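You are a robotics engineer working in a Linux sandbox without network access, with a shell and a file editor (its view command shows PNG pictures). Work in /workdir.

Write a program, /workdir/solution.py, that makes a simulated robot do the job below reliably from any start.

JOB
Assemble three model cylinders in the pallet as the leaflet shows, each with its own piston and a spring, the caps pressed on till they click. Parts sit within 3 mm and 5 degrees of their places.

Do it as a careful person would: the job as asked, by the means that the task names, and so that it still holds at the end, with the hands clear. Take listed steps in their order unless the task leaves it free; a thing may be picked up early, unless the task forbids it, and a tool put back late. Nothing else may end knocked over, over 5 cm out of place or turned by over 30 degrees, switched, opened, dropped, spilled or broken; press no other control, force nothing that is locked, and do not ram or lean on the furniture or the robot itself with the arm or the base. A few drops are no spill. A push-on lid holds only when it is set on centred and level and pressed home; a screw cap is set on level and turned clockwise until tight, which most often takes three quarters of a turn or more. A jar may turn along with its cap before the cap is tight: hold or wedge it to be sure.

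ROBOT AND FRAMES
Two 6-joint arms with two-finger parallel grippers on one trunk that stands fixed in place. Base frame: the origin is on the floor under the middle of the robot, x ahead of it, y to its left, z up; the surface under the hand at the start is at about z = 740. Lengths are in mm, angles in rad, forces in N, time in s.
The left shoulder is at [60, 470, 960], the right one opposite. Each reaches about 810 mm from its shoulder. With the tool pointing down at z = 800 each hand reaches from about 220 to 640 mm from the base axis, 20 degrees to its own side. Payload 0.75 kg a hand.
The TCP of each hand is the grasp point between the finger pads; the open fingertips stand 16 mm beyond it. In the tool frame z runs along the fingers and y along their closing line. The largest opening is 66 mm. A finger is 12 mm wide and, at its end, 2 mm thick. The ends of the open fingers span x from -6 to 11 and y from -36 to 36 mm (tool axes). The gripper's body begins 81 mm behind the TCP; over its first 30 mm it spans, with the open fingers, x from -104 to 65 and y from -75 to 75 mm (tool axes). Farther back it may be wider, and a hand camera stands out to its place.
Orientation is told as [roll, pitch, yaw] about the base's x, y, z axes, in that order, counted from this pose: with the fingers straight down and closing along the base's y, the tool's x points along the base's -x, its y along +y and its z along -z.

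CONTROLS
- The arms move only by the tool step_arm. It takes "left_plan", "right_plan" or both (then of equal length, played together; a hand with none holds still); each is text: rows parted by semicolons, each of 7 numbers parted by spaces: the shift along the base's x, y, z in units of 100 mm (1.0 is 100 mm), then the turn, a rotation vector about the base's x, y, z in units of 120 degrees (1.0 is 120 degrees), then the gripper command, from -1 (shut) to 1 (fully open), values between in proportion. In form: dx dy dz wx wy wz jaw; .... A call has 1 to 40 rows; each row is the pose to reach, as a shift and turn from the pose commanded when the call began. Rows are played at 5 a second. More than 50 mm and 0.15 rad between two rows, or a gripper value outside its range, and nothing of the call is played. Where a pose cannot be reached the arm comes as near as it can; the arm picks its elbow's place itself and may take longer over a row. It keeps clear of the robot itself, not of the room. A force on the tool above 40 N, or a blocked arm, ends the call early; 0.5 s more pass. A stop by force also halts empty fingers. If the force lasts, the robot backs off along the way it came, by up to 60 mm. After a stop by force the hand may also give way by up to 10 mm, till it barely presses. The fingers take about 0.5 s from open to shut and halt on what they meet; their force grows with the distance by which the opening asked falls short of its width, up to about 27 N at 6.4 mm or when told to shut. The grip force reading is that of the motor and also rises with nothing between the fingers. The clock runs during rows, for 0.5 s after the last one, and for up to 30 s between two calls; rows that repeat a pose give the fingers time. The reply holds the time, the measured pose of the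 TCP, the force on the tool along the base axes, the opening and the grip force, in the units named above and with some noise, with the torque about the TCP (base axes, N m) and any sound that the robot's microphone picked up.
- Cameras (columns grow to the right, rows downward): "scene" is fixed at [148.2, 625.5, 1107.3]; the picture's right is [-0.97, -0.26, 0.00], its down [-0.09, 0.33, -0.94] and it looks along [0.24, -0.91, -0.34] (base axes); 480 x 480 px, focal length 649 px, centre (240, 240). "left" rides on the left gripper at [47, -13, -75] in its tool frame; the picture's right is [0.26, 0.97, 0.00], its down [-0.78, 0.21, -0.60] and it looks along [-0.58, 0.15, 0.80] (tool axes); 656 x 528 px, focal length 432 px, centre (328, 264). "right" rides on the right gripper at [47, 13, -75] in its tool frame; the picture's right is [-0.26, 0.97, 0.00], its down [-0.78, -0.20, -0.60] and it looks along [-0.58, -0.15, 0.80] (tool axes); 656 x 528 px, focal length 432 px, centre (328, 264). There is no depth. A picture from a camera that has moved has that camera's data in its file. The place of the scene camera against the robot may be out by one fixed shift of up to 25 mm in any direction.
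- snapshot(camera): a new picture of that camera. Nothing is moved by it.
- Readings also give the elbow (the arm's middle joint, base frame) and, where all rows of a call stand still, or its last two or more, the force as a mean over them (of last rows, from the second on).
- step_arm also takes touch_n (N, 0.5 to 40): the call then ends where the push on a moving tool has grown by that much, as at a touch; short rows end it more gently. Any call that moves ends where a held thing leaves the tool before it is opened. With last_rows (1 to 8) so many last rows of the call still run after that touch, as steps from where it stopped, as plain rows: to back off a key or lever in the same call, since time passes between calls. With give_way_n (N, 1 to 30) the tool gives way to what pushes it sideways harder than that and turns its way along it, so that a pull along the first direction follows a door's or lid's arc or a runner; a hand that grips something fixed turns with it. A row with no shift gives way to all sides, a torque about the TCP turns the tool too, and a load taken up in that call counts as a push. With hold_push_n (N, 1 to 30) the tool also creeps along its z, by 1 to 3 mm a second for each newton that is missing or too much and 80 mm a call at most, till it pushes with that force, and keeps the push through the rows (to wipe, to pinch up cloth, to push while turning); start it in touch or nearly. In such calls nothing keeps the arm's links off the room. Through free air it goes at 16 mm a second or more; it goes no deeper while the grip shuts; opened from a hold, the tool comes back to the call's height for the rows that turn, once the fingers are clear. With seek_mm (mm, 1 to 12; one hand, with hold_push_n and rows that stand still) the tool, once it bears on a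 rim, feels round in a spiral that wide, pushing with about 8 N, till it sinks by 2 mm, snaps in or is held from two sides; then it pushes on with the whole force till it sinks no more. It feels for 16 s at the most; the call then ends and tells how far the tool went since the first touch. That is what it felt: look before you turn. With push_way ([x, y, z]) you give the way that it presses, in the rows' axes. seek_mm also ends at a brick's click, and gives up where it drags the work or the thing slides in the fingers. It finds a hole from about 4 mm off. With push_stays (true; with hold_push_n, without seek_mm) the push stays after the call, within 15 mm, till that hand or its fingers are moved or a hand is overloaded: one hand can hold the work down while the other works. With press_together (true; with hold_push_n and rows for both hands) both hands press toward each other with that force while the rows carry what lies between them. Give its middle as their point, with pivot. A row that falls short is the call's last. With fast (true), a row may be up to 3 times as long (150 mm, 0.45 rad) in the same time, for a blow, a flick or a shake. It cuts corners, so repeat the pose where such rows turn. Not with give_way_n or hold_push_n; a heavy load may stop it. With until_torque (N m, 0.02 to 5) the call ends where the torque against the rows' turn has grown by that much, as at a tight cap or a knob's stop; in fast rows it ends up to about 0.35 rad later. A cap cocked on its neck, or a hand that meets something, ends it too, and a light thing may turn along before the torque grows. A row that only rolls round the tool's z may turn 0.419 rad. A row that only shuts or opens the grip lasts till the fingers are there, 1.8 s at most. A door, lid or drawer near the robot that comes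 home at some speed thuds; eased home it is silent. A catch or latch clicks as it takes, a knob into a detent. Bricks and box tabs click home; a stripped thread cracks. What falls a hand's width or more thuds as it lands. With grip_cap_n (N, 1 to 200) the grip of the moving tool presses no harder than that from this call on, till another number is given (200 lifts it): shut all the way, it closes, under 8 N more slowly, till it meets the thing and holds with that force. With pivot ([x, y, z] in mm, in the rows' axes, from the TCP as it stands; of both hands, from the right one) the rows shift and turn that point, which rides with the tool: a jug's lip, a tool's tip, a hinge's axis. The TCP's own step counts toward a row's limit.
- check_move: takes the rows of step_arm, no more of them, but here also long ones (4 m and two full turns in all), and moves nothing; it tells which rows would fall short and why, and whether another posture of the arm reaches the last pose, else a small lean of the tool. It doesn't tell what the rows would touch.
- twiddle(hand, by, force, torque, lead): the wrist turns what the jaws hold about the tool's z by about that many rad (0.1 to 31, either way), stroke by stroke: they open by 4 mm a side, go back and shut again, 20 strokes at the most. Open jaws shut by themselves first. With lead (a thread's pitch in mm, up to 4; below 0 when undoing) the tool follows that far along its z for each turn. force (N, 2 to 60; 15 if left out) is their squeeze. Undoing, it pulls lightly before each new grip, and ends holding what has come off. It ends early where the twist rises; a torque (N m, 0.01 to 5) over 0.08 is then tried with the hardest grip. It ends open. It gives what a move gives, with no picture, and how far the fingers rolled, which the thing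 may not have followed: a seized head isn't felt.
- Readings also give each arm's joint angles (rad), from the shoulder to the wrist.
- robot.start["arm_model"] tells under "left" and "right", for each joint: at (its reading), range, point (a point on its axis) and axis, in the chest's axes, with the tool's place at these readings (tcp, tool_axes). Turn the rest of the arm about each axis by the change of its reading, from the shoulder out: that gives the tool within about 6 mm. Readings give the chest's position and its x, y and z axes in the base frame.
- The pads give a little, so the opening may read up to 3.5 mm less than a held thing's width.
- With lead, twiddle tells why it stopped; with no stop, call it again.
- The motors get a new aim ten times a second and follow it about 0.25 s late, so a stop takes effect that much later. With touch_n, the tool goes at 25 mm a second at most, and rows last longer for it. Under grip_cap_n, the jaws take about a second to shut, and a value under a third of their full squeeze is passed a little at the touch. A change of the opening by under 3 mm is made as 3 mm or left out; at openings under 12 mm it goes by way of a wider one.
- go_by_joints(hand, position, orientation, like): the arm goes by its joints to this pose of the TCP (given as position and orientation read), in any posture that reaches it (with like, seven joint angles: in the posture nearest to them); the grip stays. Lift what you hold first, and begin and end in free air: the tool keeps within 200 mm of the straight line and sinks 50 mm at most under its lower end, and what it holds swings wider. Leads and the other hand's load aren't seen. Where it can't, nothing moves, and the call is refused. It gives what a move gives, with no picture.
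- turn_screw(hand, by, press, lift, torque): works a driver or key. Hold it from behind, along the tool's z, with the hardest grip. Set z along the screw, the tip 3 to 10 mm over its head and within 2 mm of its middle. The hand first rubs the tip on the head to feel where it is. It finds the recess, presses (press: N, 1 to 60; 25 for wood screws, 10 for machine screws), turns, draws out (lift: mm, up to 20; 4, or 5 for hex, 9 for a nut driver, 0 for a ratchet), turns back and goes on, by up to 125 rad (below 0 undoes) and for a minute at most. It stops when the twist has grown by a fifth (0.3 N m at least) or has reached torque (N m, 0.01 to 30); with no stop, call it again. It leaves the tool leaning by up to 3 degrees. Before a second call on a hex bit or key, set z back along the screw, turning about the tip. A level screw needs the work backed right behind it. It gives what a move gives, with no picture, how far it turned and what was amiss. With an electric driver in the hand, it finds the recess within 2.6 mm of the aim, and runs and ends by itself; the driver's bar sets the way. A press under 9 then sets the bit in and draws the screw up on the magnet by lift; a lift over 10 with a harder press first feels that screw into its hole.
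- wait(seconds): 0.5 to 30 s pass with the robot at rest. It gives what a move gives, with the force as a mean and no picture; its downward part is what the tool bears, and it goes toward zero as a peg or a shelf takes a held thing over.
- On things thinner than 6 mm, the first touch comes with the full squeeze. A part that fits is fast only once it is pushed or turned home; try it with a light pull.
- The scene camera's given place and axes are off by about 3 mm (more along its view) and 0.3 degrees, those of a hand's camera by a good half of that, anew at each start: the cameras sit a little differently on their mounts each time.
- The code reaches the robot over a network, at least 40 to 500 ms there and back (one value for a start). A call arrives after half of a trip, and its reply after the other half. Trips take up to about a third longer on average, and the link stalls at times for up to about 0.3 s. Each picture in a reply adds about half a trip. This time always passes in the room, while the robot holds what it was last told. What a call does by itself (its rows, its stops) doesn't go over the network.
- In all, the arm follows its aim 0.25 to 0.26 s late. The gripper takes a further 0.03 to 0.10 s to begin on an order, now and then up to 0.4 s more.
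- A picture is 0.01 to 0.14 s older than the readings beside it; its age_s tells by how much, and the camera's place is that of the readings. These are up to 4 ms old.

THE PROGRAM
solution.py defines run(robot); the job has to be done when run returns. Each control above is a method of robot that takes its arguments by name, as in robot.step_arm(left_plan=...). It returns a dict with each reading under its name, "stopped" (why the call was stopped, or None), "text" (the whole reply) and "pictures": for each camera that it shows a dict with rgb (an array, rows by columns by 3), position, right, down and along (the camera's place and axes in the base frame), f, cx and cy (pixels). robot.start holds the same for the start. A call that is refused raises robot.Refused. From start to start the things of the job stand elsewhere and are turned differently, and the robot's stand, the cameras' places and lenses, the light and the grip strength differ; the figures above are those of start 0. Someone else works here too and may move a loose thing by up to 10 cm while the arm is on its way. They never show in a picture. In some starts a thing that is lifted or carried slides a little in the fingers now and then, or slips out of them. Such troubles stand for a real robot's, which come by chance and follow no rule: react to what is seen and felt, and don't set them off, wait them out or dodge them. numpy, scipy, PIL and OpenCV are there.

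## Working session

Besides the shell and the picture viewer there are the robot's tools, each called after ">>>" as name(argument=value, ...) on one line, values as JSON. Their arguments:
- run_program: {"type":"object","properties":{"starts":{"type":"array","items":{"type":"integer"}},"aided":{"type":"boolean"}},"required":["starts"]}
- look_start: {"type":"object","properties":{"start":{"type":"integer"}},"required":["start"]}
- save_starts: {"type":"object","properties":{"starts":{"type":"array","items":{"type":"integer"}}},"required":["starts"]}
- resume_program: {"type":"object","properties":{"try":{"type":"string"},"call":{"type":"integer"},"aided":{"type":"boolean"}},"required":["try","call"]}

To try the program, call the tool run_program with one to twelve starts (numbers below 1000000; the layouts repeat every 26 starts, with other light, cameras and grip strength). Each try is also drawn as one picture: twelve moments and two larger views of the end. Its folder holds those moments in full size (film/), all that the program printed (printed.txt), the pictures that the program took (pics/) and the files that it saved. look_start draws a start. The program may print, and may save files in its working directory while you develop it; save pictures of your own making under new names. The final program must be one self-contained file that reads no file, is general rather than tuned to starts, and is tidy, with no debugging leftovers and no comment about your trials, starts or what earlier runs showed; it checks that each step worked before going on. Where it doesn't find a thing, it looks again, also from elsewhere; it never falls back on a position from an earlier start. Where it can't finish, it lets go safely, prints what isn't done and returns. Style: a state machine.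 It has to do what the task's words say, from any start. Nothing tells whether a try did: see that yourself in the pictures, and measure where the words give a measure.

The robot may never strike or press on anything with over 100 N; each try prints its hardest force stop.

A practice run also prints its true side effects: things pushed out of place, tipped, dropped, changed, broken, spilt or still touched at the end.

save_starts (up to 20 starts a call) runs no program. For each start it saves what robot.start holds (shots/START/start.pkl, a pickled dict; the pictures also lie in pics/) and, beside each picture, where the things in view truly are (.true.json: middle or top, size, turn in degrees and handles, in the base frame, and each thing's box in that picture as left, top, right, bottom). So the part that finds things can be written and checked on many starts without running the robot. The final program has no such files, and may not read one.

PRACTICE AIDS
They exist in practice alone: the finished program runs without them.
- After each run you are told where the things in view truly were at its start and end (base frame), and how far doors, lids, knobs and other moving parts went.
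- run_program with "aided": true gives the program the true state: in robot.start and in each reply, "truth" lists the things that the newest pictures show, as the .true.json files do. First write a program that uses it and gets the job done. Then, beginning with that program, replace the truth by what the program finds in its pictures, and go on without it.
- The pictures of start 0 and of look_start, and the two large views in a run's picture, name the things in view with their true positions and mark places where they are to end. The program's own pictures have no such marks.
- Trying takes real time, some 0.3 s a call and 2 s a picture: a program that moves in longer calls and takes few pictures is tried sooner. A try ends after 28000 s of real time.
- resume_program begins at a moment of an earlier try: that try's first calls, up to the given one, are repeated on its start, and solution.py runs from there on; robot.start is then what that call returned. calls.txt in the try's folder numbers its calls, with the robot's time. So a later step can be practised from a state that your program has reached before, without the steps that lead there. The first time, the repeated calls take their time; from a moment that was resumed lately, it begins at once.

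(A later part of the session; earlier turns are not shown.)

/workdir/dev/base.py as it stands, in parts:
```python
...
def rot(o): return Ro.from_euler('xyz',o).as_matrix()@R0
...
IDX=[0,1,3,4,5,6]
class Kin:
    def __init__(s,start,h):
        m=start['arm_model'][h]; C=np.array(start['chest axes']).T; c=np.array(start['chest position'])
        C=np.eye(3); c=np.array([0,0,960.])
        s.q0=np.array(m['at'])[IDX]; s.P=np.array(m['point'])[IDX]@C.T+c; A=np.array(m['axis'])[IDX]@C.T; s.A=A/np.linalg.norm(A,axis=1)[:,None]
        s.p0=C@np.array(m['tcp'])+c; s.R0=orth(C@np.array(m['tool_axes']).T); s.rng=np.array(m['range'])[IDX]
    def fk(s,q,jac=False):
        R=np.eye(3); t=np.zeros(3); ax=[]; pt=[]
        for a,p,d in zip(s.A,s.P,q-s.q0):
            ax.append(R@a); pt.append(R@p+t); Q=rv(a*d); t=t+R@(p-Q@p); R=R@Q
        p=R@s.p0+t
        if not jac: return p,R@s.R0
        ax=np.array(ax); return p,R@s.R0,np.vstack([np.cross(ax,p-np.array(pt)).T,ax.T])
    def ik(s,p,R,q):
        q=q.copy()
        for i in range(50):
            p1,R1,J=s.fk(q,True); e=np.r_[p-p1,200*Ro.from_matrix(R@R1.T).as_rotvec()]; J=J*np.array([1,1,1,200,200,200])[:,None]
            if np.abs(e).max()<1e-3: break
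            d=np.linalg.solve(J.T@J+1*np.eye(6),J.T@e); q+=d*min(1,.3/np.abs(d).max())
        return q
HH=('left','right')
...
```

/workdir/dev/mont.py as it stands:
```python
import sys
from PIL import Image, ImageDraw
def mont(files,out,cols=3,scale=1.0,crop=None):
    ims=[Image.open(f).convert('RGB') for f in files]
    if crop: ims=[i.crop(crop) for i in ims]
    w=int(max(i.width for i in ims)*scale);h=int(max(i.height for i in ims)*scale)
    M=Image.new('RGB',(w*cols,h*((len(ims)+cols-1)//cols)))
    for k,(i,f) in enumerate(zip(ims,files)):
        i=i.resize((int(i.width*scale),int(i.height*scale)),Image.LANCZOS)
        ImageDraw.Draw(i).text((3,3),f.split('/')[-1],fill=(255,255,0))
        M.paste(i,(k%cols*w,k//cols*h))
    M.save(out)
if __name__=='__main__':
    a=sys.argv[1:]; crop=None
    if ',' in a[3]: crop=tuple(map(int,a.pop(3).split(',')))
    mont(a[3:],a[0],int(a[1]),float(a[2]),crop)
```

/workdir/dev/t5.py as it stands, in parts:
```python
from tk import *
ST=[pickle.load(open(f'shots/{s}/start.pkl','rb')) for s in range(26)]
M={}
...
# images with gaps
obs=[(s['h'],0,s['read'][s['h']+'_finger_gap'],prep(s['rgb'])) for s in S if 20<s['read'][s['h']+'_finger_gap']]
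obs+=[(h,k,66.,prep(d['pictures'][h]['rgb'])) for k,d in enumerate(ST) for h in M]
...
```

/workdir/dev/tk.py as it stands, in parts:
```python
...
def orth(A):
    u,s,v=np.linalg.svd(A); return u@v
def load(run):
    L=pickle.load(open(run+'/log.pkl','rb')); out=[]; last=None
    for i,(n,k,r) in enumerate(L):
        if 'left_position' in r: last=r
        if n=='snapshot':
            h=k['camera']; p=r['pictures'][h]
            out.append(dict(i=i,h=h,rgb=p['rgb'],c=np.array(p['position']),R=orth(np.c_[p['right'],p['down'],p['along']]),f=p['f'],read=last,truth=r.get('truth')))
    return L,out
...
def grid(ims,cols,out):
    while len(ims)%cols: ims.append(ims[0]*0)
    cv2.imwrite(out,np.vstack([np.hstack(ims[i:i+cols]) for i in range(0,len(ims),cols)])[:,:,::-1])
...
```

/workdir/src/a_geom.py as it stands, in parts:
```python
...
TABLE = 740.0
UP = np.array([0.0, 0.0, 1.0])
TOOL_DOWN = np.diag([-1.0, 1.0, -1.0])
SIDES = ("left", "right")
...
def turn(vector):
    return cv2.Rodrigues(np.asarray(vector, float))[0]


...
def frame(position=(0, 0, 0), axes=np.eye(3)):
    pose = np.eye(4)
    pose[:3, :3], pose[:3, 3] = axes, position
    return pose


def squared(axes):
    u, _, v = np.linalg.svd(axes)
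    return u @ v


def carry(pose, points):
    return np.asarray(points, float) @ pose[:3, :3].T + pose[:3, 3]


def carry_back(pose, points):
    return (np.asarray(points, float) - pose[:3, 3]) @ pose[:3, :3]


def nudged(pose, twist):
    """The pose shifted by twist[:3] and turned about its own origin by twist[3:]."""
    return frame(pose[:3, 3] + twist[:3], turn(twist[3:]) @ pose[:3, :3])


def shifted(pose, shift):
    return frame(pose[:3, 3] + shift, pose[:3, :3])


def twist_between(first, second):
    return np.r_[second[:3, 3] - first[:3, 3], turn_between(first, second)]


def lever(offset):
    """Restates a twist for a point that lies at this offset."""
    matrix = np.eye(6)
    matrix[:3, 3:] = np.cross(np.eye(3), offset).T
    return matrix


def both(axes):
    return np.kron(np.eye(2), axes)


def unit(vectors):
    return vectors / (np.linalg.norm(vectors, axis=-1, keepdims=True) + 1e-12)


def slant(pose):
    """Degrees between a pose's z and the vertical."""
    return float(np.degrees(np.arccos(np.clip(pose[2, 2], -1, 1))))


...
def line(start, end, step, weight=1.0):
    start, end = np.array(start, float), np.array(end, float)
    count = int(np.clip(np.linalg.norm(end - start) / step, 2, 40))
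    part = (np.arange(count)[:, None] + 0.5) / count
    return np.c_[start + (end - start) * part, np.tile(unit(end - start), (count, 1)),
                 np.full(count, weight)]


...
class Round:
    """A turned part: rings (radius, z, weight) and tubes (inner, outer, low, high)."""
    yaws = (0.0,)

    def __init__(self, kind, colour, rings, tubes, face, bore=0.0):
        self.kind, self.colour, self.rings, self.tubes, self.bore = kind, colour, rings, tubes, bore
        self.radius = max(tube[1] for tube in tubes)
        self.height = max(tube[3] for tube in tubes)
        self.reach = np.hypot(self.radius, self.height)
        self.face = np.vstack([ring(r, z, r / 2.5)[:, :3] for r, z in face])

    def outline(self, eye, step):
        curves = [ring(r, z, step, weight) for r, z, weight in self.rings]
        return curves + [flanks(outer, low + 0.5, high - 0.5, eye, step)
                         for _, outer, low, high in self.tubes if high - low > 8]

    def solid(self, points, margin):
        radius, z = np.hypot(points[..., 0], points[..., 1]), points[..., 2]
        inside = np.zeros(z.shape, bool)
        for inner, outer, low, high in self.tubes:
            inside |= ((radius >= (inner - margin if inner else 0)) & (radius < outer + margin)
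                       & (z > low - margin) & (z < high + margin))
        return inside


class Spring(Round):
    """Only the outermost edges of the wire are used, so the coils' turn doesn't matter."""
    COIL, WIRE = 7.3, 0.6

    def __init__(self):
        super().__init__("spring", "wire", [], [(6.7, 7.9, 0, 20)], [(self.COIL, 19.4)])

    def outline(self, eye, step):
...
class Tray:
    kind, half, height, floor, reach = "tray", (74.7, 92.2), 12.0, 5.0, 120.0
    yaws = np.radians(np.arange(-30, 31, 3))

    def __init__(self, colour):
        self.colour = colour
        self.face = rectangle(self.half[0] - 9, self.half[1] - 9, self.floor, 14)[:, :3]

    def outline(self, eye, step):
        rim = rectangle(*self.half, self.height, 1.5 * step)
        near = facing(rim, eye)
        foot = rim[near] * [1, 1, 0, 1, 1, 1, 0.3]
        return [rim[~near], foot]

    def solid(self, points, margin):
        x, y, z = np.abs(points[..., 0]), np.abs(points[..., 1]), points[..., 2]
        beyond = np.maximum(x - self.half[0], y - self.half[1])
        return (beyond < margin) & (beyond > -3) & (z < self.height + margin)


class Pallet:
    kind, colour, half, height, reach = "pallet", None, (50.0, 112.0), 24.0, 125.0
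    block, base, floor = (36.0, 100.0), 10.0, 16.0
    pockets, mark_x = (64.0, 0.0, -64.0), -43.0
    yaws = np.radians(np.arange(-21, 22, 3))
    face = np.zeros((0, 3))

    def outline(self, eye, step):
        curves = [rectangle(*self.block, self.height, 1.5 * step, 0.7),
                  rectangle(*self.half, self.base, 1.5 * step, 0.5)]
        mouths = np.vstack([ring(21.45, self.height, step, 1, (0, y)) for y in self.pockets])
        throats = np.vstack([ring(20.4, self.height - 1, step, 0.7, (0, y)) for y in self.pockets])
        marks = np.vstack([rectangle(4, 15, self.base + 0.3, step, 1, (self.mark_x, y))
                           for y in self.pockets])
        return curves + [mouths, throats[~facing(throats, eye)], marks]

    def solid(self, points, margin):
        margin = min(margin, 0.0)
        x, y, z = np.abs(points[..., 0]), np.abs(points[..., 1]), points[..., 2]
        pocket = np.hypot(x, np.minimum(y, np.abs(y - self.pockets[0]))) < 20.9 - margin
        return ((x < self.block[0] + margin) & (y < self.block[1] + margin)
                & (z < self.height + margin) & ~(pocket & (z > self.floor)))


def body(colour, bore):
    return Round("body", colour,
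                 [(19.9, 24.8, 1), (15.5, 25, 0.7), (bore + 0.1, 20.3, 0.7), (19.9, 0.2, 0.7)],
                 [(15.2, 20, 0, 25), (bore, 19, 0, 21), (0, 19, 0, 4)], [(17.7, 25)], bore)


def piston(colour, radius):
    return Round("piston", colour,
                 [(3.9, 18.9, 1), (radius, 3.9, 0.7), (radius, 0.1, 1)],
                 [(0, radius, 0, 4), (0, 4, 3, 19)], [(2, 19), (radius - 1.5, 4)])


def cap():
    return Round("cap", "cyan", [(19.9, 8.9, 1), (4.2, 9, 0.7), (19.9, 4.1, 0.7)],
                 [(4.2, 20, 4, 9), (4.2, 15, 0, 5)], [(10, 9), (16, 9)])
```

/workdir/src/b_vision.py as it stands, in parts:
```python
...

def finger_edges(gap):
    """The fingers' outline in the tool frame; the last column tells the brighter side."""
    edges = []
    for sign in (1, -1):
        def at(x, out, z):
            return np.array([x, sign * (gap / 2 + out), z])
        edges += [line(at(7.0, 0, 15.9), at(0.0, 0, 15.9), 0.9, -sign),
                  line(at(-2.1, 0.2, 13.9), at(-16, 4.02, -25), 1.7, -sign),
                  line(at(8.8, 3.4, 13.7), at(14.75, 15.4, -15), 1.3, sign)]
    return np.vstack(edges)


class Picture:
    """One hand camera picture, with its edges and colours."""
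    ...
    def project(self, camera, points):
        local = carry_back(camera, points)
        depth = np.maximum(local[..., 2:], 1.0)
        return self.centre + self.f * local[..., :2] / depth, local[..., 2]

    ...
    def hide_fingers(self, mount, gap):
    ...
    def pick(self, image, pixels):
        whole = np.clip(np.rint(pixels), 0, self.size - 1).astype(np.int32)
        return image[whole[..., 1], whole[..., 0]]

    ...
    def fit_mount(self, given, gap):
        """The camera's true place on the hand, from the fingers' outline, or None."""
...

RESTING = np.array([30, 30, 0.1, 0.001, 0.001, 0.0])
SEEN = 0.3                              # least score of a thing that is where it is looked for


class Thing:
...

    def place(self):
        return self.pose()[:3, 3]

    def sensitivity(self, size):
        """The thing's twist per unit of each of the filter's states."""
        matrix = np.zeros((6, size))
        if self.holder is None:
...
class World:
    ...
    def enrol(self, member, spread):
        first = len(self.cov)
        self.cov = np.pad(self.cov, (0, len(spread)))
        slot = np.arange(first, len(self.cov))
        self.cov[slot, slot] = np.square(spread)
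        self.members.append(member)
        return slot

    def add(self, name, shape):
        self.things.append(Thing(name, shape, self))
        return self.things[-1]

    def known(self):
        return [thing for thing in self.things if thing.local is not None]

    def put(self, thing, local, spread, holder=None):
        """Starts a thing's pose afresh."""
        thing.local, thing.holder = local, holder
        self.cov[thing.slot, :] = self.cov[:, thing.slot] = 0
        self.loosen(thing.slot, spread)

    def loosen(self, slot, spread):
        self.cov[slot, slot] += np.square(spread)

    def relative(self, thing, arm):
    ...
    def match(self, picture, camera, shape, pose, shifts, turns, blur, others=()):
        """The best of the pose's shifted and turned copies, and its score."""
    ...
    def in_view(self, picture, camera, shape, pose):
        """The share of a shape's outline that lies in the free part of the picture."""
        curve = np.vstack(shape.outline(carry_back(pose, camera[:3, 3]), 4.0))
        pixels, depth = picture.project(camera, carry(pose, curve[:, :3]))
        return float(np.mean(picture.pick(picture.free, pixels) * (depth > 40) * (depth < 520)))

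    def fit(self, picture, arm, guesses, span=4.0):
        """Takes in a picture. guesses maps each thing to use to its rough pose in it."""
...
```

View /workdir/runs/007_start9/film.png

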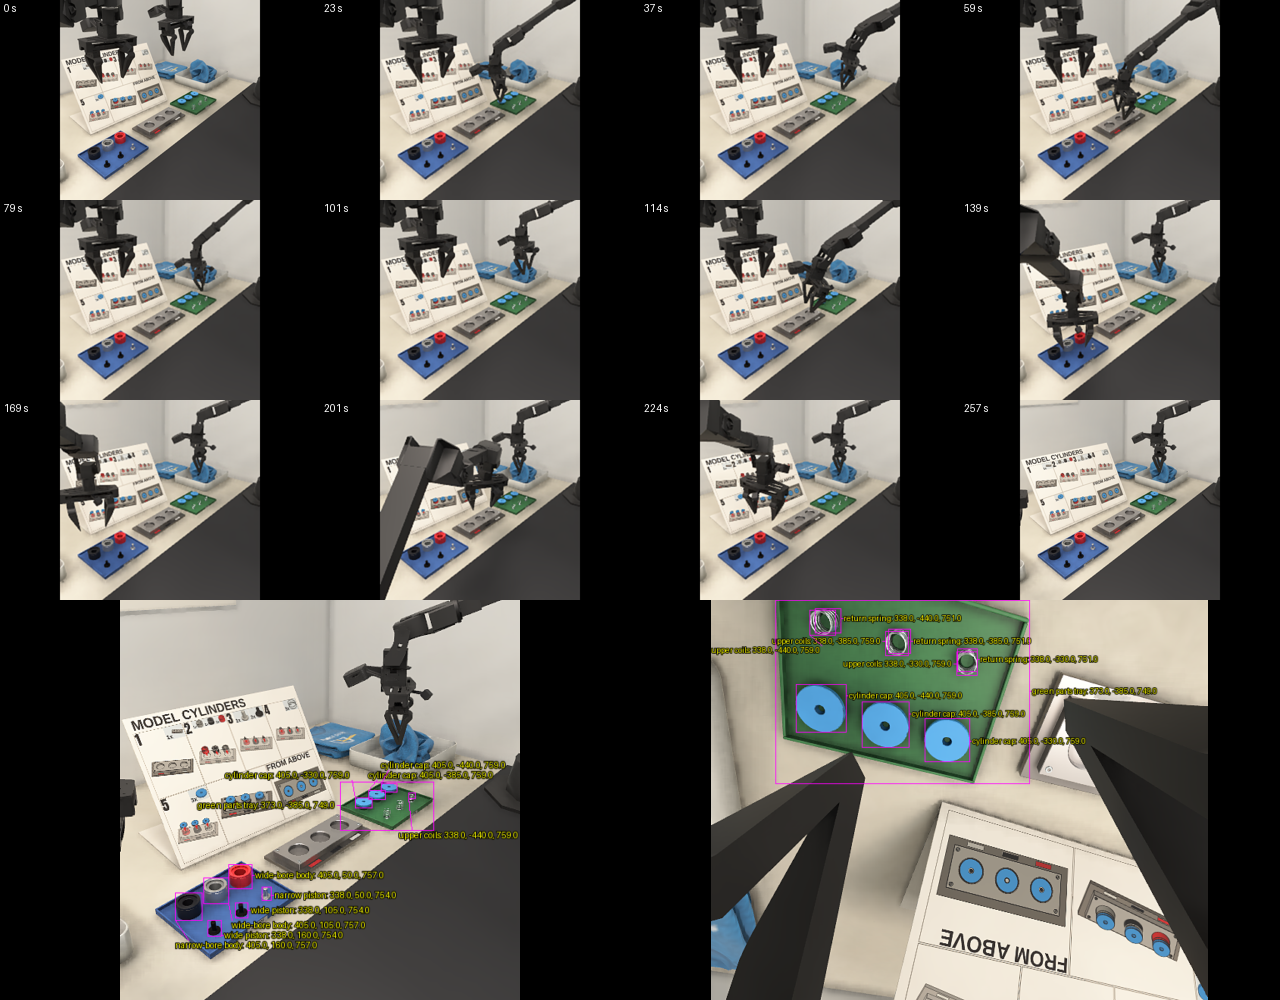

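```bash
cd /workdir && cat > /tmp/e.py <<'E'
import sys; sys.path.insert(0,'dev')
from tk import *
import json
ims=[]
for s in (9,4,18,17,10,15):
    S=pickle.load(open(f'shots/{s}/start.pkl','rb')); p=S['pictures']['scene']
    R=orth(np.c_[p['right'],p['down'],p['along']]); c=np.array(p['position'])
    X,Y=np.meshgrid(np.arange(650,150,-2.),np.arange(300,-560,-2.),indexing='ij')
    q=(np.stack([X,Y,0*X+740],-1)-c)@R
    u=(p['cx']+p['f']*q[...,0]/q[...,2]).astype('f4'); v=(p['cy']+p['f']*q[...,1]/q[...,2]).astype('f4')
    im=cv2.remap(p['rgb'],u,v,cv2.INTER_LINEAR)
    for x in range(200,650,50):
        cv2.line(im,(0,(650-x)//2),(430,(650-x)//2),(255,255,0),1); cv2.putText(im,str(x),(2,(650-x)//2-2),0,.35,(255,0,0))
    cv2.line(im,(150,0),(150,250),(255,255,0),1); cv2.putText(im,'s%d'%s,(380,15),0,.5,(255,0,0))
    ims.append(im)
grid(ims,3,'/tmp/v/m.png')
E
python3 /tmp/e.py
```

```text
(no output)
```

View /tmp/v/m.png

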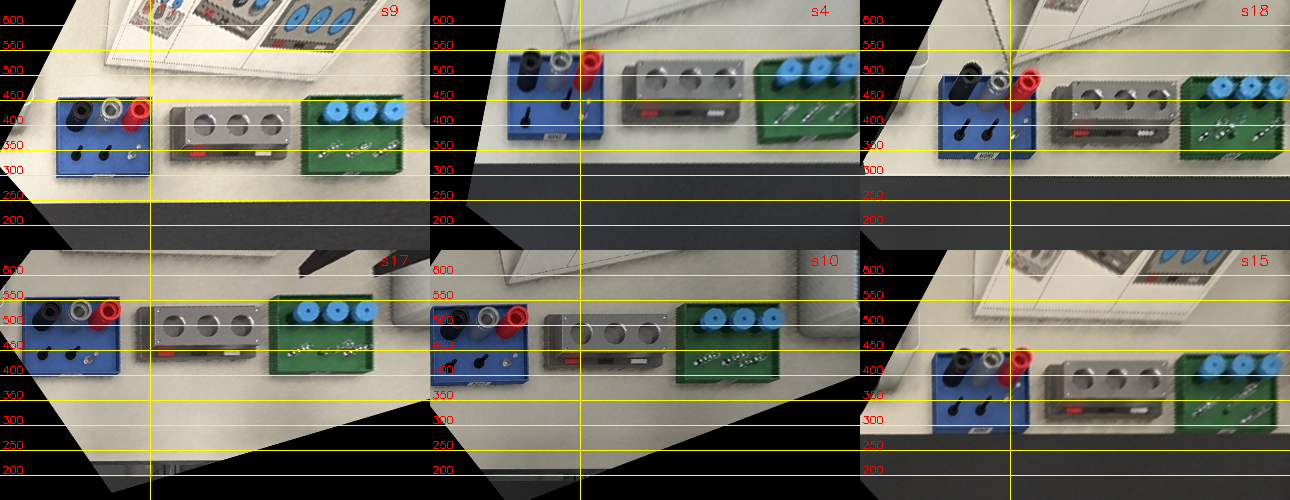

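```bash
cd /workdir && python3 - <<'E'
import pickle,numpy as np
A=[];b=[]
for s,xa in((9,245),(4,322),(18,298),(17,230),(10,213),(15,283)):
    c=pickle.load(open(f'shots/{s}/start.pkl','rb'))['pictures']['scene']['position']; print(s,c,xa)
    k=(xa-c[0])/(740-c[2]); A.append([1,-k]); b.append(c[0]-k*c[2])
A=np.array(A);b=np.array(b)
for idx in ([0,1,2,5],range(6)):
    idx=list(idx); x=np.linalg.lstsq(A[idx],b[idx],rcond=None)[0]; print(x,A@x-b)
E
python3 dev/mont.py /tmp/v/m.png 3 0.9 shots/17/pics/000_scene.png shots/4/pics/000_scene.png shots/15/pics/000_scene.png
```

```text
9 [-138.3  438.  1240.2] 245
4 [-221.6  256.2 1141.7] 322
18 [-391.2  595.6 1205.9] 298
17 [  94.5  571.8 1210.6] 230
10 [  48.6  590.4 1199.8] 213
15 [-409.6  621.8 1257.8] 283
[180.99369103 825.89746268] [  1.81635686 -24.76567986  10.06072533 -24.27382662  -1.29394954
  12.88859766]
[196.00382558 814.34348259] [  7.97275176 -25.39095377   7.9792027  -12.59043305   9.58509686
  12.44433551]
```

View /tmp/v/m.png

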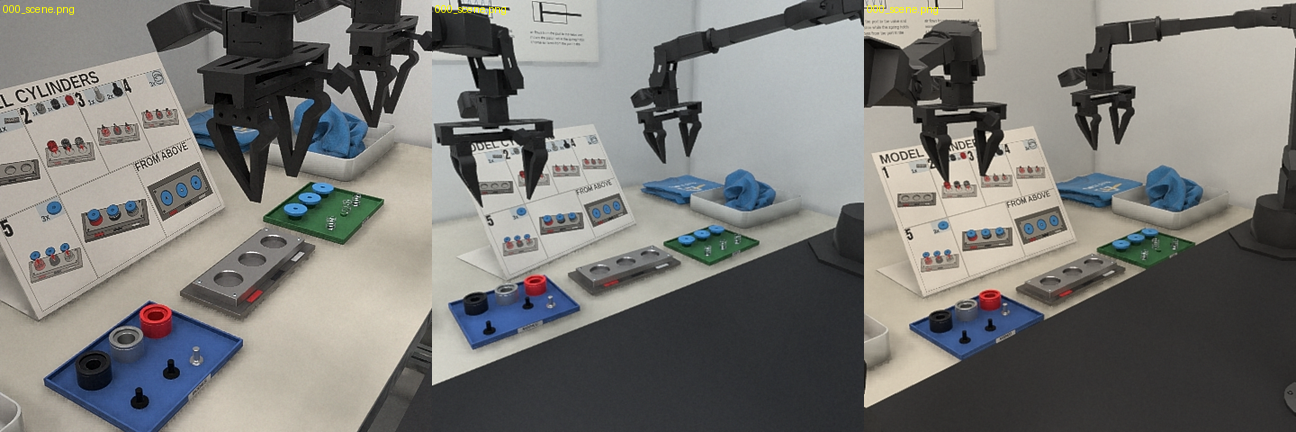

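```bash
cd /workdir && cat > /tmp/e.py <<'E'
import sys; sys.path.insert(0,'dev')
from base import *
for run in('runs/006_start9','runs/007_start9'):
  L=pickle.load(open(run+'/log.pkl','rb'))
  for h in HH:
    K=Kin(L[0][2],h); E=[];T=[]
    for n,k,r in L:
        if n=='step_arm' and h+'_plan' in k:
            q=K.ik(np.array(r[h+'_position']),rot(r[h+'_orientation']),np.array(r[h+'_joint angles'])[IDX]); qc=K.ik(*r['cmd'][h],q)
            J=K.fk(q,True)[2]; w=np.r_[np.array(r[h+'_force'])/1000,r[h+'_moment']]
            E.append(qc-q);T.append(J.T@w)
    E=np.array(E);T=np.array(T)
    for j in range(6):
        a,b=np.polyfit(E[:,j],T[:,j],1); print(run,h,j,'k %.1f  zero at %.1f mrad  corr %.2f  sdE %.1f sdT %.3f'%(a,-b/a*1000,np.corrcoef(E[:,j],T[:,j])[0,1],E[:,j].std()*1000,T[:,j].std()))
E
python3 /tmp/e.py
```

```text
runs/006_start9 left 0 k -9.0  zero at 1.0 mrad  corr -0.18  sdE 4.4 sdT 0.224
runs/006_start9 left 1 k -21.3  zero at 4.2 mrad  corr -0.51  sdE 8.2 sdT 0.345
runs/006_start9 left 2 k -63.4  zero at 2.5 mrad  corr -0.70  sdE 6.0 sdT 0.549
runs/006_start9 left 3 k -3.5  zero at 2.0 mrad  corr -0.16  sdE 3.5 sdT 0.078
runs/006_start9 left 4 k -25.2  zero at -27.7 mrad  corr -0.32  sdE 3.7 sdT 0.295
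runs/006_start9 left 5 k -2.1  zero at 3.0 mrad  corr -0.30  sdE 4.1 sdT 0.029
runs/006_start9 right 0 k -15.3  zero at -0.8 mrad  corr -0.24  sdE 3.3 sdT 0.211
runs/006_start9 right 1 k -24.9  zero at 2.7 mrad  corr -0.49  sdE 7.4 sdT 0.380
runs/006_start9 right 2 k -71.0  zero at 1.0 mrad  corr -0.82  sdE 6.3 sdT 0.541
runs/006_start9 right 3 k -5.8  zero at -2.7 mrad  corr -0.24  sdE 3.4 sdT 0.085
runs/006_start9 right 4 k -10.3  zero at -23.5 mrad  corr -0.13  sdE 3.5 sdT 0.272
runs/006_start9 right 5 k -2.7  zero at 6.6 mrad  corr -0.44  sdE 5.3 sdT 0.033
runs/007_start9 left 0 k -10.4  zero at -3.4 mrad  corr -0.24  sdE 5.1 sdT 0.223
runs/007_start9 left 1 k 4.8  zero at -41.8 mrad  corr 0.17  sdE 12.2 sdT 0.349
runs/007_start9 left 2 k -35.8  zero at 6.5 mrad  corr -0.53  sdE 12.6 sdT 0.844
runs/007_start9 left 3 k 0.2  zero at 122.5 mrad  corr 0.02  sdE 6.1 sdT 0.085
runs/007_start9 left 4 k 16.8  zero at -23.5 mrad  corr 0.19  sdE 7.0 sdT 0.618
runs/007_start9 left 5 k -0.9  zero at 4.0 mrad  corr -0.27  sdE 9.1 sdT 0.029
runs/007_start9 right 0 k -13.4  zero at -1.6 mrad  corr -0.33  sdE 4.7 sdT 0.194
runs/007_start9 right 1 k -4.3  zero at 18.4 mrad  corr -0.17  sdE 12.8 sdT 0.330
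runs/007_start9 right 2 k -50.7  zero at 0.9 mrad  corr -0.84  sdE 11.6 sdT 0.701
runs/007_start9 right 3 k 2.6  zero at -2.5 mrad  corr 0.28  sdE 9.9 sdT 0.093
runs/007_start9 right 4 k 21.4  zero at -23.9 mrad  corr 0.47  sdE 8.8 sdT 0.401
runs/007_start9 right 5 k -1.0  zero at 16.0 mrad  corr -0.46  sdE 13.8 sdT 0.030
```

```bash
cd /workdir && cat > src/c_arm.py <<'E'


# ---------------------------------------------------------------- the arms

JOINTS = [0, 1, 3, 4, 5, 6]
SAG = np.array([0, -3, 1.5, 0, -24, 3]) / 1000      # command less reading, for a joint at rest
PLAY = np.array([6, 14, -7, 5, 5, 5]) / 1000        # command that it takes to free a joint
WOBBLE = np.array([0.6] * 3 + [0.005] * 3)          # what no model of the arm's errors explains
METRIC = np.array([1, 1, 1, 200, 200, 200])
WIDE = 66.0


class Interrupted(Exception):
    """A move was ended early by the robot."""


def shake(first, last, swings):
    """A square wave whose height runs from first to last, in units of PLAY."""
    return np.repeat(np.linspace(first, last, swings) * (-1.0) ** np.arange(swings), 2)


def between(first, second, part):
    return nudged(first, part * twist_between(first, second))


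def tool_axes(heading, lean):
    """The fingers close along a level line and lean out toward the heading."""
    return turn(UP * heading) @ turn([0, -lean, 0]) @ TOOL_DOWN


class Arm:
    """One arm: its chain, the errors of its readings, and its moves between true poses."""

    def __init__(self, side, robot, world):
        self.side, self.robot, self.world = side, robot, world
        start = robot.start
        model = start["arm_model"][side]
        chest = frame(start["chest position"], squared(np.array(start["chest axes"]).T))
        self.home = np.array(model["at"])[JOINTS]
        self.limits = np.array(model["range"])[JOINTS]
        self.points = carry(chest, np.array(model["point"])[JOINTS])
        self.axes = unit(np.array(model["axis"])[JOINTS] @ chest[:3, :3].T)
        self.tool = chest @ frame(model["tcp"], squared(np.array(model["tool_axes"]).T))
        self.shoulder = self.points[1]
        # Joint offsets, bending under weight, the tool's and the shoulder's seats, wobble.
        spread = np.r_[0.03, 0.015, 0.02, 0.05, 0.03, 0.04, [0.01] * 3,
                       [1.5] * 3, [0.015] * 3, [3.0] * 3, [0.005] * 3, WOBBLE]
        self.slot, self.error = world.enrol(self, spread), np.zeros(len(spread))
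        self.q, self.reply, self.cached = self.home, start, None
        self.read(start)
        world.narrow(self.sensitivity(len(world.cov))[:3], 7.0)
        self.command = frame(start[side + "_position"], TOOL_DOWN)
        self.given = np.linalg.inv(self.chain(self.q)[0]) @ camera_pose(start["pictures"][side])
        self.mount, self.mounted = self.given, False
        self.goal = self.last_look = self.pose()
        self.opening = WIDE

    def chain(self, q):
        """The tool's pose as the robot reckons it, and its twist per turn of each joint."""
        rotation, shift, axes, points = np.eye(3), np.zeros(3), [], []
        for axis, point, angle in zip(self.axes, self.points, q - self.home):
            axes.append(rotation @ axis)
            points.append(rotation @ point + shift)
            rotation = rotation @ turn(axis * angle)
            shift = points[-1] - rotation @ point
        pose = frame(shift, rotation) @ self.tool
        return pose, np.c_[np.cross(axes, pose[:3, 3] - points), axes].T

    def truly(self, q):
        """The tool's true pose at these readings, and its twist per unit of each error."""
        pose, joints = self.chain(q + self.error[:6])
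        pitching = joints[:, [1, 2, 4]]
        rest = np.hstack([pitching * pitching[2] / 400, both(pose[:3, :3]),
                          lever(pose[:3, 3] - self.shoulder), np.eye(6)])
        return nudged(pose, rest @ self.error[6:]), np.hstack([joints, rest])

    def solve(self, pose, q, model):
        """Joint readings that come nearest to the pose."""
        for _ in range(25):
            now, matrix = model(q)
            miss, matrix = twist_between(now, pose) * METRIC, matrix[:, :6] * METRIC[:, None]
            step = np.linalg.solve(matrix.T @ matrix + 4 * np.eye(6), matrix.T @ miss)
            size = np.abs(step).max()
            q = q + step * min(1.0, 0.4 / (size + 1e-9))
            q[2] = max(q[2], 0.1)
            if size < 2e-5:
                break
        return q

    def reaches(self, pose):
        """Whether the arm gets there with its elbow and wrist well bent."""
        if np.linalg.norm(carry(pose, [0, 0, -200]) - self.shoulder) > 620:
            return False
        q = self.solve(pose, self.home, self.truly)
        miss = twist_between(self.truly(q)[0], pose) * METRIC
        return bool(np.abs(miss).max() < 0.5 and q[2] > 0.35 and q[4] > 0.3
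                    and (q > self.limits[:, 0] + 0.1).all() and (q < self.limits[:, 1] - 0.1).all())

    def bearing(self, place):
        return np.arctan2(place[1] - self.shoulder[1], place[0] - self.shoulder[0])

    def correct(self, change):
        self.error, self.cached = self.error + change, None

    def state(self):
        if self.cached is None:
            self.cached = self.truly(self.q)
        return self.cached

    def pose(self):
        return self.state()[0]

    def camera(self):
        return self.pose() @ self.mount

    def sensitivity(self, size):
        matrix = np.zeros((6, size))
        matrix[:, self.slot] = self.state()[1]
        return matrix

    def read(self, reply):
        self.reply = reply
        axes = Rotation.from_euler("xyz", reply[self.side + "_orientation"]).as_matrix() @ TOOL_DOWN
        angles = np.array(reply[self.side + "_joint angles"])[JOINTS]
        self.q = self.solve(frame(reply[self.side + "_position"], axes), angles, self.chain)
        self.gap, self.cached = reply[self.side + "_finger_gap"], None

    def snapshot(self):
        shot = self.robot.snapshot(camera=self.side)["pictures"][self.side]
        self.q = self.solve(camera_pose(shot) @ np.linalg.inv(self.given), self.q, self.chain)
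        self.cached = None
        moved = np.linalg.norm(twist_between(self.last_look, self.pose()) * METRIC)
        self.world.fade(self, self.slot[-6:], self.error[-6:], WOBBLE, 0.97 * np.exp(-moved / 90))
        self.last_look = self.pose()
        picture = Picture(shot)
        if not self.mounted and self.opening == WIDE:
            mount = picture.fit_mount(self.given, self.gap)
            self.mount, self.mounted = (self.given, False) if mount is None else (mount, True)
        picture.hide_fingers(self.mount, self.gap)
        return picture

    def play(self, path, **options):
        """Commands a list of joint readings, row by row."""
        poses = [self.command]
        for q in path:
            first, last = poses[-1], self.chain(q + SAG)[0]
            twist = twist_between(first, last)
            count = int(max(np.linalg.norm(twist[:3]) / 45, np.linalg.norm(twist[3:]) / 0.14)) + 1
            poses += [between(first, last, k / count) for k in range(1, count + 1)]
        scale, jaw = np.array([100] * 3 + [np.radians(120)] * 3), 2 * self.opening / WIDE - 1
        for first in range(1, len(poses), 40):
            batch = poses[first:first + 40]
            rows = [np.r_[twist_between(self.command, pose) / scale, jaw] for pose in batch]
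            plan = "; ".join(" ".join("%.6f" % value for value in row) for row in rows)
            self.read(self.robot.step_arm(**{self.side + "_plan": plan}, **options))
            self.command = batch[-1]
            if self.reply["stopped"]:
                self.command, self.goal = self.chain(self.q + SAG)[0], self.pose()
                raise Interrupted(self.reply["stopped"])

    def joints_along(self, poses):
        path = [self.q]
        for pose in poses:
            path.append(self.solve(pose, path[-1], self.truly))
        return np.array(path[1:])

    def travel(self, *stops, stride=28.0):
        """Goes through the poses along straight lines, with a lead for the joints' friction."""
        poses = [self.goal]
        for stop in stops:
            first = poses[-1]
            count = int(1.5 * np.linalg.norm(twist_between(first, stop) * METRIC) / stride) + 2
            parts = np.arange(1, count + 1) / count
            poses += [between(first, stop, part * part * (3 - 2 * part)) for part in parts]
        path = self.joints_along(poses)
        lead = 0.8 * np.abs(PLAY) * np.clip(np.diff(path, axis=0) / 0.0006, -1, 1)
        self.goal = stops[-1]
        self.play([*(path[1:] + lead), path[-1] + lead[-1], path[-1]])
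        if np.linalg.norm(twist_between(self.goal, self.pose()) * METRIC) > 25:
            self.command, self.goal = self.chain(self.q + SAG)[0], self.pose()

    def settle(self, pose, swing=1.6):
        """Comes to rest on a nearby pose in free air, and learns how the command is off."""
        q = self.joints_along([pose])[0]
        self.goal = pose
        self.play([*(q + PLAY * shake(swing, 0.5, 10)[:, None]), q])
        self.command = between(self.command, self.chain(self.q + SAG)[0], 0.8)

    def ease(self, pose, swing=1.15):
        """Goes slowly to a nearby pose, shaking just enough to keep the joints free."""
        count = int(np.clip(np.linalg.norm(twist_between(self.goal, pose)[:3]) / 2.5, 3, 12))
        heights = np.r_[shake(swing, swing, 2 * (count // 2) + 2), shake(swing, 0.6, 5), 0]
        parts = np.minimum(np.arange(1, len(heights) + 1) / (2 * count), 1)
        path = self.joints_along([between(self.goal, pose, part) for part in parts])
        self.goal = pose
        self.play(path + PLAY * heights[:, None])

    def grip(self, opening):
        """Opens or shuts the fingers where the hand is."""
        self.opening = float(np.clip(opening, 0, WIDE))
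        self.play([self.solve(self.command, self.q, self.chain) - SAG] * 4)
E
python3 - <<'E'
import re
s=open('/workdir/src/b_vision.py').read()
s=s.replace('''def finger_edges(gap):''','''def camera_pose(shot):
    return frame(shot["position"], squared(np.c_[shot["right"], shot["down"], shot["along"]]))


def finger_edges(gap):''')
s=s.replace('''    def put(self, thing, local, spread, holder=None):
        """Starts a thing's pose afresh."""
        thing.local, thing.holder = local, holder
        self.cov[thing.slot, :] = self.cov[:, thing.slot] = 0
        self.loosen(thing.slot, spread)

    def loosen(self, slot, spread):
        self.cov[slot, slot] += np.square(spread)
''','''    def put(self, thing, pose, spread, holder=None):
        """Starts a thing's pose afresh."""
        thing.local = pose if holder is None else np.linalg.inv(holder.pose()) @ pose
        thing.holder = holder
        self.cov[thing.slot, :] = self.cov[:, thing.slot] = 0
        self.loosen(thing, spread)

    def loosen(self, thing, spread):
        """Adds doubt, told along the base's axes."""
        axes = np.eye(6) if thing.holder is None else both(thing.holder.pose()[:3, :3])
        self.cov[np.ix_(thing.slot, thing.slot)] += axes.T @ np.diag(np.square(spread)) @ axes

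    def narrow(self, matrix, spread):
        """Takes in that these sums of the states are about zero."""
        link = self.cov @ matrix.T
        self.cov = self.cov - link @ np.linalg.solve(matrix @ link + spread ** 2 * np.eye(len(matrix)), link.T)

    def fade(self, member, slot, values, spread, kept):
        """Lets some of a member's states drift back toward zero."""
        self.cov[slot, :] *= kept
        self.cov[:, slot] *= kept
        self.cov[slot, slot] += (1 - kept ** 2) * np.square(spread)
        change = np.zeros(len(self.cov))
        change[slot] = (kept - 1) * values
        member.correct(change[member.slot])
''')
open('/workdir/src/b_vision.py','w').write(s)
E
python3 - <<'E'
import sys
exec(open('/workdir/src/a_geom.py').read())
t=np.array([0,0,0,.001,.002,-.003]); off=np.array([10.,20,30])
print(lever(off)@t, np.cross(t[3:],off))
E
```

```text
[ 0.12  -0.06   0.     0.001  0.002 -0.003] [ 0.12 -0.06  0.  ]
```

```bash
cd /workdir && python3 - <<'E'
s=open('/workdir/src/a_geom.py').read()
s=s.replace('''def slant(pose):''','''def grid(reach, step):
    """Level shifts on a square grid."""
    steps = np.arange(-int(reach / step), int(reach / step) + 1) * step
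    x, y = np.meshgrid(steps, steps)
    return np.c_[x.ravel(), y.ravel(), np.zeros(x.size)]


def slant(pose):''')
s=s.replace('''    yaws = (0.0,)

    def __init__(self, kind, colour, rings, tubes, face, bore=0.0):
        self.kind, self.colour, self.rings, self.tubes, self.bore = kind, colour, rings, tubes, bore
''','''    yaws = (0.0,)

    def __init__(self, kind, colour, rings, tubes, face, bore=0.0):
        self.kind, self.colour, self.rings, self.tubes, self.bore = kind, colour, rings, tubes, bore
        self.perches = (0.0, 10.0) if kind == "cap" else (0.0,)     # heights over the ground
''')
s=s.replace('''        return inside


class Spring''','''        return inside

    def distance(self, points):
        radius, z = np.hypot(points[..., 0], points[..., 1]), points[..., 2]
        return np.min([np.maximum(np.maximum(radius - outer, inner - radius - 99 * (inner == 0)),
                                  np.maximum(z - high, low - z))
                       for inner, outer, low, high in self.tubes], axis=0)


class Spring''')
s=s.replace('''    yaws = np.radians(np.arange(-30, 31, 3))
''','''    yaws, perches = np.radians(np.arange(-30, 31, 3)), (-14.0, 0.0, 14.0)
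''')
s=s.replace('''        return (beyond < margin) & (beyond > -3) & (z < self.height + margin)
''','''        return (beyond < margin) & (beyond > -3) & (z < self.height + margin)

    def distance(self, points):
        beyond = (np.abs(points[..., :2]) - self.half).max(-1)
        return np.maximum(np.abs(beyond + 1.5) - 1.5, points[..., 2] - self.height)

    def top(self, points):
        return self.floor * (np.abs(points[..., :2]) < self.half).all(-1)
''')
s=s.replace('''    yaws = np.radians(np.arange(-21, 22, 3))
''','''    yaws, perches = np.radians(np.arange(-21, 22, 3)), (0.0,)
''')
s=s.replace('''                & (z < self.height + margin) & ~(pocket & (z > self.floor)))
''','''                & (z < self.height + margin) & ~(pocket & (z > self.floor)))

    def distance(self, points):
        return np.minimum((np.abs(points) - (*self.block, self.height)).max(-1),
                          (np.abs(points) - (*self.half, self.base)).max(-1))

    def top(self, points):
        level = np.abs(points[..., :2])
        return np.where((level < self.block).all(-1), self.height, self.base * (level < self.half).all(-1))
''')
open('/workdir/src/a_geom.py','w').write(s)
E
cat > src/d_bench.py <<'E'


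# ---------------------------------------------------------------- finding and following things

UNTURNED = np.zeros((1, 3))
COLOURS = ("red", "black", "silver")


def finger_points(opening):
    """Corners of the fingers' sections, in the tool frame."""
    return np.array([[x, sign * (opening / 2 + out), 15.9 - back]
                     for back in (0, 4, 8, 13, 20, 30, 42) for sign in (1, -1)
                     for x in (-2.5 - 0.36 * back, 3.5, 9.5 + 0.2 * back)
                     for out in (0.1 * back, 2.5 + 0.42 * back)])


class Bench(World):
    """The things of the job, and the ways to find them in a picture."""

    def __init__(self):
        super().__init__()
        self.trays = {colour: self.add(colour + " tray", Tray(colour)) for colour in ("blue", "green")}
        self.pallet = self.add("pallet", Pallet())
        self.bodies, self.pistons, self.springs, self.caps = [], [], [], []
        for colour in COLOURS:
            narrow = colour == "black"
            self.bodies.append(self.add(colour + " body", body(colour, 8.2 if narrow else 10.2)))
            self.pistons.append(self.add("piston of the %s cylinder" % colour,
                                         piston("silver", 7.9) if narrow else piston("black", 9.9)))
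            self.springs.append(self.add("spring of the %s cylinder" % colour, Spring()))
            self.caps.append(self.add("cap of the %s cylinder" % colour, cap()))
        self.stock = {"blue": self.bodies + self.pistons, "green": self.caps + self.springs}
        self.pockets = {}

    def others(self, thing):
        return [other for other in self.known() if other is not thing]

    def ground(self, points):
        """The height of the table, tray or pallet at these places."""
        heights = [thing.shape.top(carry_back(thing.pose(), points))
                   for thing in (*self.trays.values(), self.pallet) if thing.local is not None]
        return TABLE + np.max([np.zeros(len(points)), *heights], axis=0)

    def vacant(self, points, thing, margin):
        """Which of these places lie at least margin from the other parts."""
        free = np.ones(len(points), bool)
        for other in self.others(thing):
            if isinstance(other.shape, Round) and not other.held():
                apart = np.linalg.norm(points[:, :2] - other.place()[:2], axis=1)
                free &= apart > other.shape.radius + margin
        return free

    def room(self, tool, opening, skipped):
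        """The fingers' least distance from the table and from all things but some."""
        points = carry(tool, finger_points(opening))
        return min([points[:, 2].min() - TABLE + 4]
                   + [thing.shape.distance(carry_back(thing.pose(), points)).min()
                      for thing in self.known() if thing not in skipped])

    def refine(self, picture, camera, thing, pose, reach):
        """The best level shift of a pose, up to reach, and its score."""
        pixel, others = np.linalg.norm(pose[:3, 3] - camera[:3, 3]) / picture.f, self.others(thing)
        if reach > 12 * pixel:
            shifts, reach = grid(reach, 2.5 * pixel), 4.5 * pixel
            pose = self.match(picture, camera, thing.shape, pose, shifts, UNTURNED, 2.5, others)[0]
        return self.match(picture, camera, thing.shape, pose, grid(reach, pixel), UNTURNED, 1.0, others)

    def candidates(self, picture, camera, thing, centre, reach):
        """Rough poses of a standing thing round a centre, the likeliest first."""
        shape, found = thing.shape, []
        small = isinstance(shape, Round)
        tile, turns = 40 if small else 120, np.outer(shape.yaws, UP)
        for middle in np.r_[centre[:2], TABLE] + grid(reach + tile / 2, tile):
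            if self.in_view(picture, camera, shape, frame(middle)) < 0.25:
                continue
            step = (2.5 if small else 4.0) * np.linalg.norm(middle - camera[:3, 3]) / picture.f
            spots = middle + grid(tile / 2 + step, step)
            if small:
                spots[:, 2] = self.ground(spots)
                spots = spots[self.vacant(spots, thing, shape.radius - 4)]
            for perch in shape.perches if len(spots) else ():
                found.append(self.match(picture, camera, shape, frame(), spots + perch * UP, turns,
                                        2.5 if small else 3.5))
        return sorted(found, key=lambda candidate: -candidate[1])

    def find_part(self, picture, arm, part, centre, reach):
        camera = arm.camera()
        found = [self.refine(picture, camera, part, pose, 2.5)
                 for pose, _ in self.candidates(picture, camera, part, centre, reach)[:4]]
        pose, score = max(found, key=lambda candidate: candidate[1], default=(None, 0))
        if score < FOUND:
            return False
        self.put(part, pose, RESTING * [1, 1, 1, 1, 1, 0])
        self.fit(picture, arm, {part: pose})
        return True

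    def find_fixture(self, picture, arm, thing, centre, reach):
        """Looks for a tray or the pallet, and keeps it only if its outline then fits."""
        found = self.candidates(picture, arm.camera(), thing, centre, reach)
        if not found or found[0][1] < 0.12:
            return False
        pose, before = found[0][0], self.remember()
        self.put(thing, shifted(pose, (TABLE - pose[2, 3]) * UP), RESTING)
        if self.fit(picture, arm, {thing: pose}, 12.0).get(thing, 0) > 0.45:
            return True
        self.restore(before)
        return False

    def look(self, arm):
        """Takes a picture and fits the known things to it. Returns it and the things seen."""
        picture = arm.snapshot()
        camera, guesses = arm.camera(), {}
        for thing in self.known():
            if (thing.held() and thing.holder is not arm
                    or self.in_view(picture, camera, thing.shape, thing.pose()) < 0.25):
                continue
            doubt = 3 * self.doubt(thing, arm)[:2].max()
            pose, score = self.refine(picture, camera, thing, thing.pose(), min(doubt + 4, 24))
            if score > (SEEN if isinstance(thing.shape, Round) else 0.6 * SEEN):
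                guesses[thing] = pose
                moved = np.linalg.norm(pose[:3, 3] - thing.place())
                if moved > doubt + 1.0:
                    self.loosen(thing, moved / 30 * RESTING)
        agreed = self.fit(picture, arm, guesses, 5.0)
        return picture, {thing for thing in agreed if agreed[thing] > 0.35}

    def read_marks(self, picture, arm):
        """Tells the pockets apart by the colours of the marks before them."""
        shape, colours = self.pallet.shape, []
        for y in shape.pockets:
            patch = np.array([[shape.mark_x + a, y + b, shape.base] for a in (-1.5, 0, 1.5) for b in range(-10, 11, 2)])
            pixels = picture.project(arm.camera(), carry(self.pallet.pose(), patch))[0]
            free = picture.pick(picture.free, pixels) > 0
            if free.mean() < 0.4:
                return
            colours.append(np.median(picture.pick(picture.rgb, pixels[free]), axis=0))
        colours = np.array(colours)
        redness = colours[:, 0] / (colours[:, 1:].mean(1) + 4)
        red = int(redness.argmax())
        black, silver = sorted({0, 1, 2} - {red}, key=lambda index: colours[index].sum())
        if redness[red] > 1.15 * redness[silver] and colours[silver].sum() > 1.15 * colours[black].sum():
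            self.pockets = dict(zip(COLOURS, np.array(shape.pockets)[[red, black, silver]]))
E
python3 - <<'E'
s=open('/workdir/src/b_vision.py').read()
s=s.replace('''RESTING = np.array([30, 30, 0.1, 0.001, 0.001, 0.0])
SEEN = 0.3                              # least score of a thing that is where it is looked for
''','''RESTING = np.array([30, 30, 0.1, 0.001, 0.001, 0.1])    # doubt about a thing that stands level
SEEN, FOUND = 0.3, 0.35     # least score of a thing where it is expected, and where it is not
''')
s=s.replace('''    def place(self):
        return self.pose()[:3, 3]
''','''    def place(self):
        return self.pose()[:3, 3]

    def held(self):
        return isinstance(self.holder, Arm)
''')
s=s.replace('''    def narrow(self''','''    def remember(self):
        return self.cov.copy(), [dict(vars(member)) for member in self.members]

    def restore(self, memory):
        self.cov = memory[0].copy()
        for member, values in zip(self.members, memory[1]):
            vars(member).update(values)

    def narrow(self''')
open('/workdir/src/b_vision.py','w').write(s)
E
cat > dev/lib.py <<'E'
"""offline: load src modules, fake robot"""
import pickle, glob, time, sys, json
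import numpy as np, cv2
np.set_printoptions(suppress=True,precision=2,linewidth=220)
SRC=''.join(open(f).read() for f in sorted(glob.glob('/workdir/src/*.py')))
exec(compile(SRC,'SRC','exec'))
def overlay(picture,world,arm,sc=1,things=None,cam=None):
    im=cv2.resize(np.uint8(np.clip(picture.rgb,0,255)),None,fx=sc,fy=sc,interpolation=cv2.INTER_CUBIC); cam=arm.camera() if cam is None else cam
    for t in things or world.known():
        c=world.outline(picture,cam,t.shape,t.pose(),world.others(t),5.0)
        u,z=picture.project(cam,carry(t.pose(),c[:,:3])); ok=(picture.pick(picture.free,u)>0)&(z>30)
        for p in (u[ok]+.5)*sc-.5: cv2.circle(im,(int(p[0]*16),int(p[1]*16)),10,(255,255,0),-1,cv2.LINE_AA,4)
    return im
def sheet(ims,cols,out='/tmp/v/m.png'):
    ims=list(ims)
    while len(ims)%cols: ims.append(ims[0]*0)
    cv2.imwrite(out,np.vstack([np.hstack(ims[i:i+cols]) for i in range(0,len(ims),cols)])[:,:,::-1])
E
cat > dev/t12.py <<'E'
import sys; sys.path.insert(0,'dev')
from lib import *
L=pickle.load(open('runs/007_start9/log.pkl','rb'))
class Fake:
    start=L[0][2]
    def snapshot(s,camera): return s.cur
R=Fake(); b=Bench(); arms={s:Arm(s,R,b) for s in SIDES}
ims=[]
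order=[i for i,(n,k,r) in enumerate(L) if n=='snapshot']
def go(i):
    h=L[i][1]['camera']; arms[h].read(L[i-1][2]); R.cur=L[i][2]; return arms[h]
for i in [46,97,12,14,93,44]+order:
    a=go(i); t=time.time(); pic,seen=b.look(a); t1=time.time()-t
    for c,tr in b.trays.items():
        if tr.local is None and (c=='green')==(a.side=='right') and b.find_fixture(pic,a,tr,np.array([400,-300 if c=='green' else 150]),200): print('found',tr.name,tr.place())
        if tr.local is not None and (c=='green')==(a.side=='right'):
            for p in b.stock[c]:
                if p.local is None and b.find_part(pic,a,p,tr.place(),90): print('found',p.name,p.place())
    if b.pallet.local is None and i in(12,14) and b.find_fixture(pic,a,b.pallet,np.array([400,-100]),120): print('found pallet',b.pallet.place())
    if b.pallet.local is not None: b.read_marks(pic,a)
    print(i,a.side,a.mounted,'%.1f %.1f'%(t1,time.time()-t),len(seen),a.error[:6]*1000,a.error[-6:]*[1,1,1,1e3,1e3,1e3],b.pockets)
    ims.append(overlay(pic,b,a))
for t in b.known(): print(t.name,t.place())
sheet(ims[:2]+ims[20:21]+ims[-8:-7],2)
E
python3 dev/t12.py
```

```text
found green tray [ 370.04 -378.12  740.  ]
found cap of the red cylinder [ 402.57 -383.26  755.02]
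found cap of the black cylinder [ 398.63 -438.16  755.  ]
found cap of the silver cylinder [ 406.12 -327.79  755.01]
found spring of the red cylinder [ 335.34 -379.34  745.01]
found spring of the black cylinder [ 331.95 -434.74  745.  ]
found spring of the silver cylinder [ 427.87 -312.48  745.  ]
46 right True 0.2 30.7 0 [-7.25 -0.45 -1.87 20.82 19.31 -4.15] [0.   0.   0.07 0.24 0.82 0.  ] {}
found blue tray [387.07 111.11 740.  ]
found red body [423.61  53.02 745.  ]
found black body [414.37 166.26 745.02]
found silver body [417.57 109.07 745.01]
found piston of the red cylinder [345.45 162.29 745.  ]
found piston of the silver cylinder [348.96 105.88 745.  ]
97 left True 0.1 24.8 0 [ 17.6   -3.72  -4.91 -61.78  -2.13  -1.5 ] [-0.    0.    0.04  0.75 -1.25  0.25] {}
found pallet [ 375.71 -144.54  740.  ]
12 right True 0.2 5.9 1 [  1.16   2.46  -1.13  -7.88  42.57 -25.23] [ 0.   -0.07 -0.05  0.37 -5.28 -0.5 ] {'red': np.float64(64.0), 'black': np.float64(0.0), 'silver': np.float64(-64.0)}
14 right True 0.3 0.3 2 [ 19.12   8.55 -16.14 -21.42  24.99 -33.37] [ 0.27 -1.52 -0.61  0.56 -1.74 -6.11] {'red': np.float64(64.0), 'black': np.float64(0.0), 'silver': np.float64(-64.0)}Traceback (most recent call last):
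  File "/workdir/dev/t12.py", line 13, in <module>
    a=go(i); t=time.time(); pic,seen=b.look(a); t1=time.time()-t
  File "/workdir/dev/t12.py", line 11, in go
    h=L[i][1]['camera']; arms[h].read(L[i-1][2]); R.cur=L[i][2]; return arms[h]
      ~~~~~~~^^^^^^^^^^
KeyError: 'camera'
```

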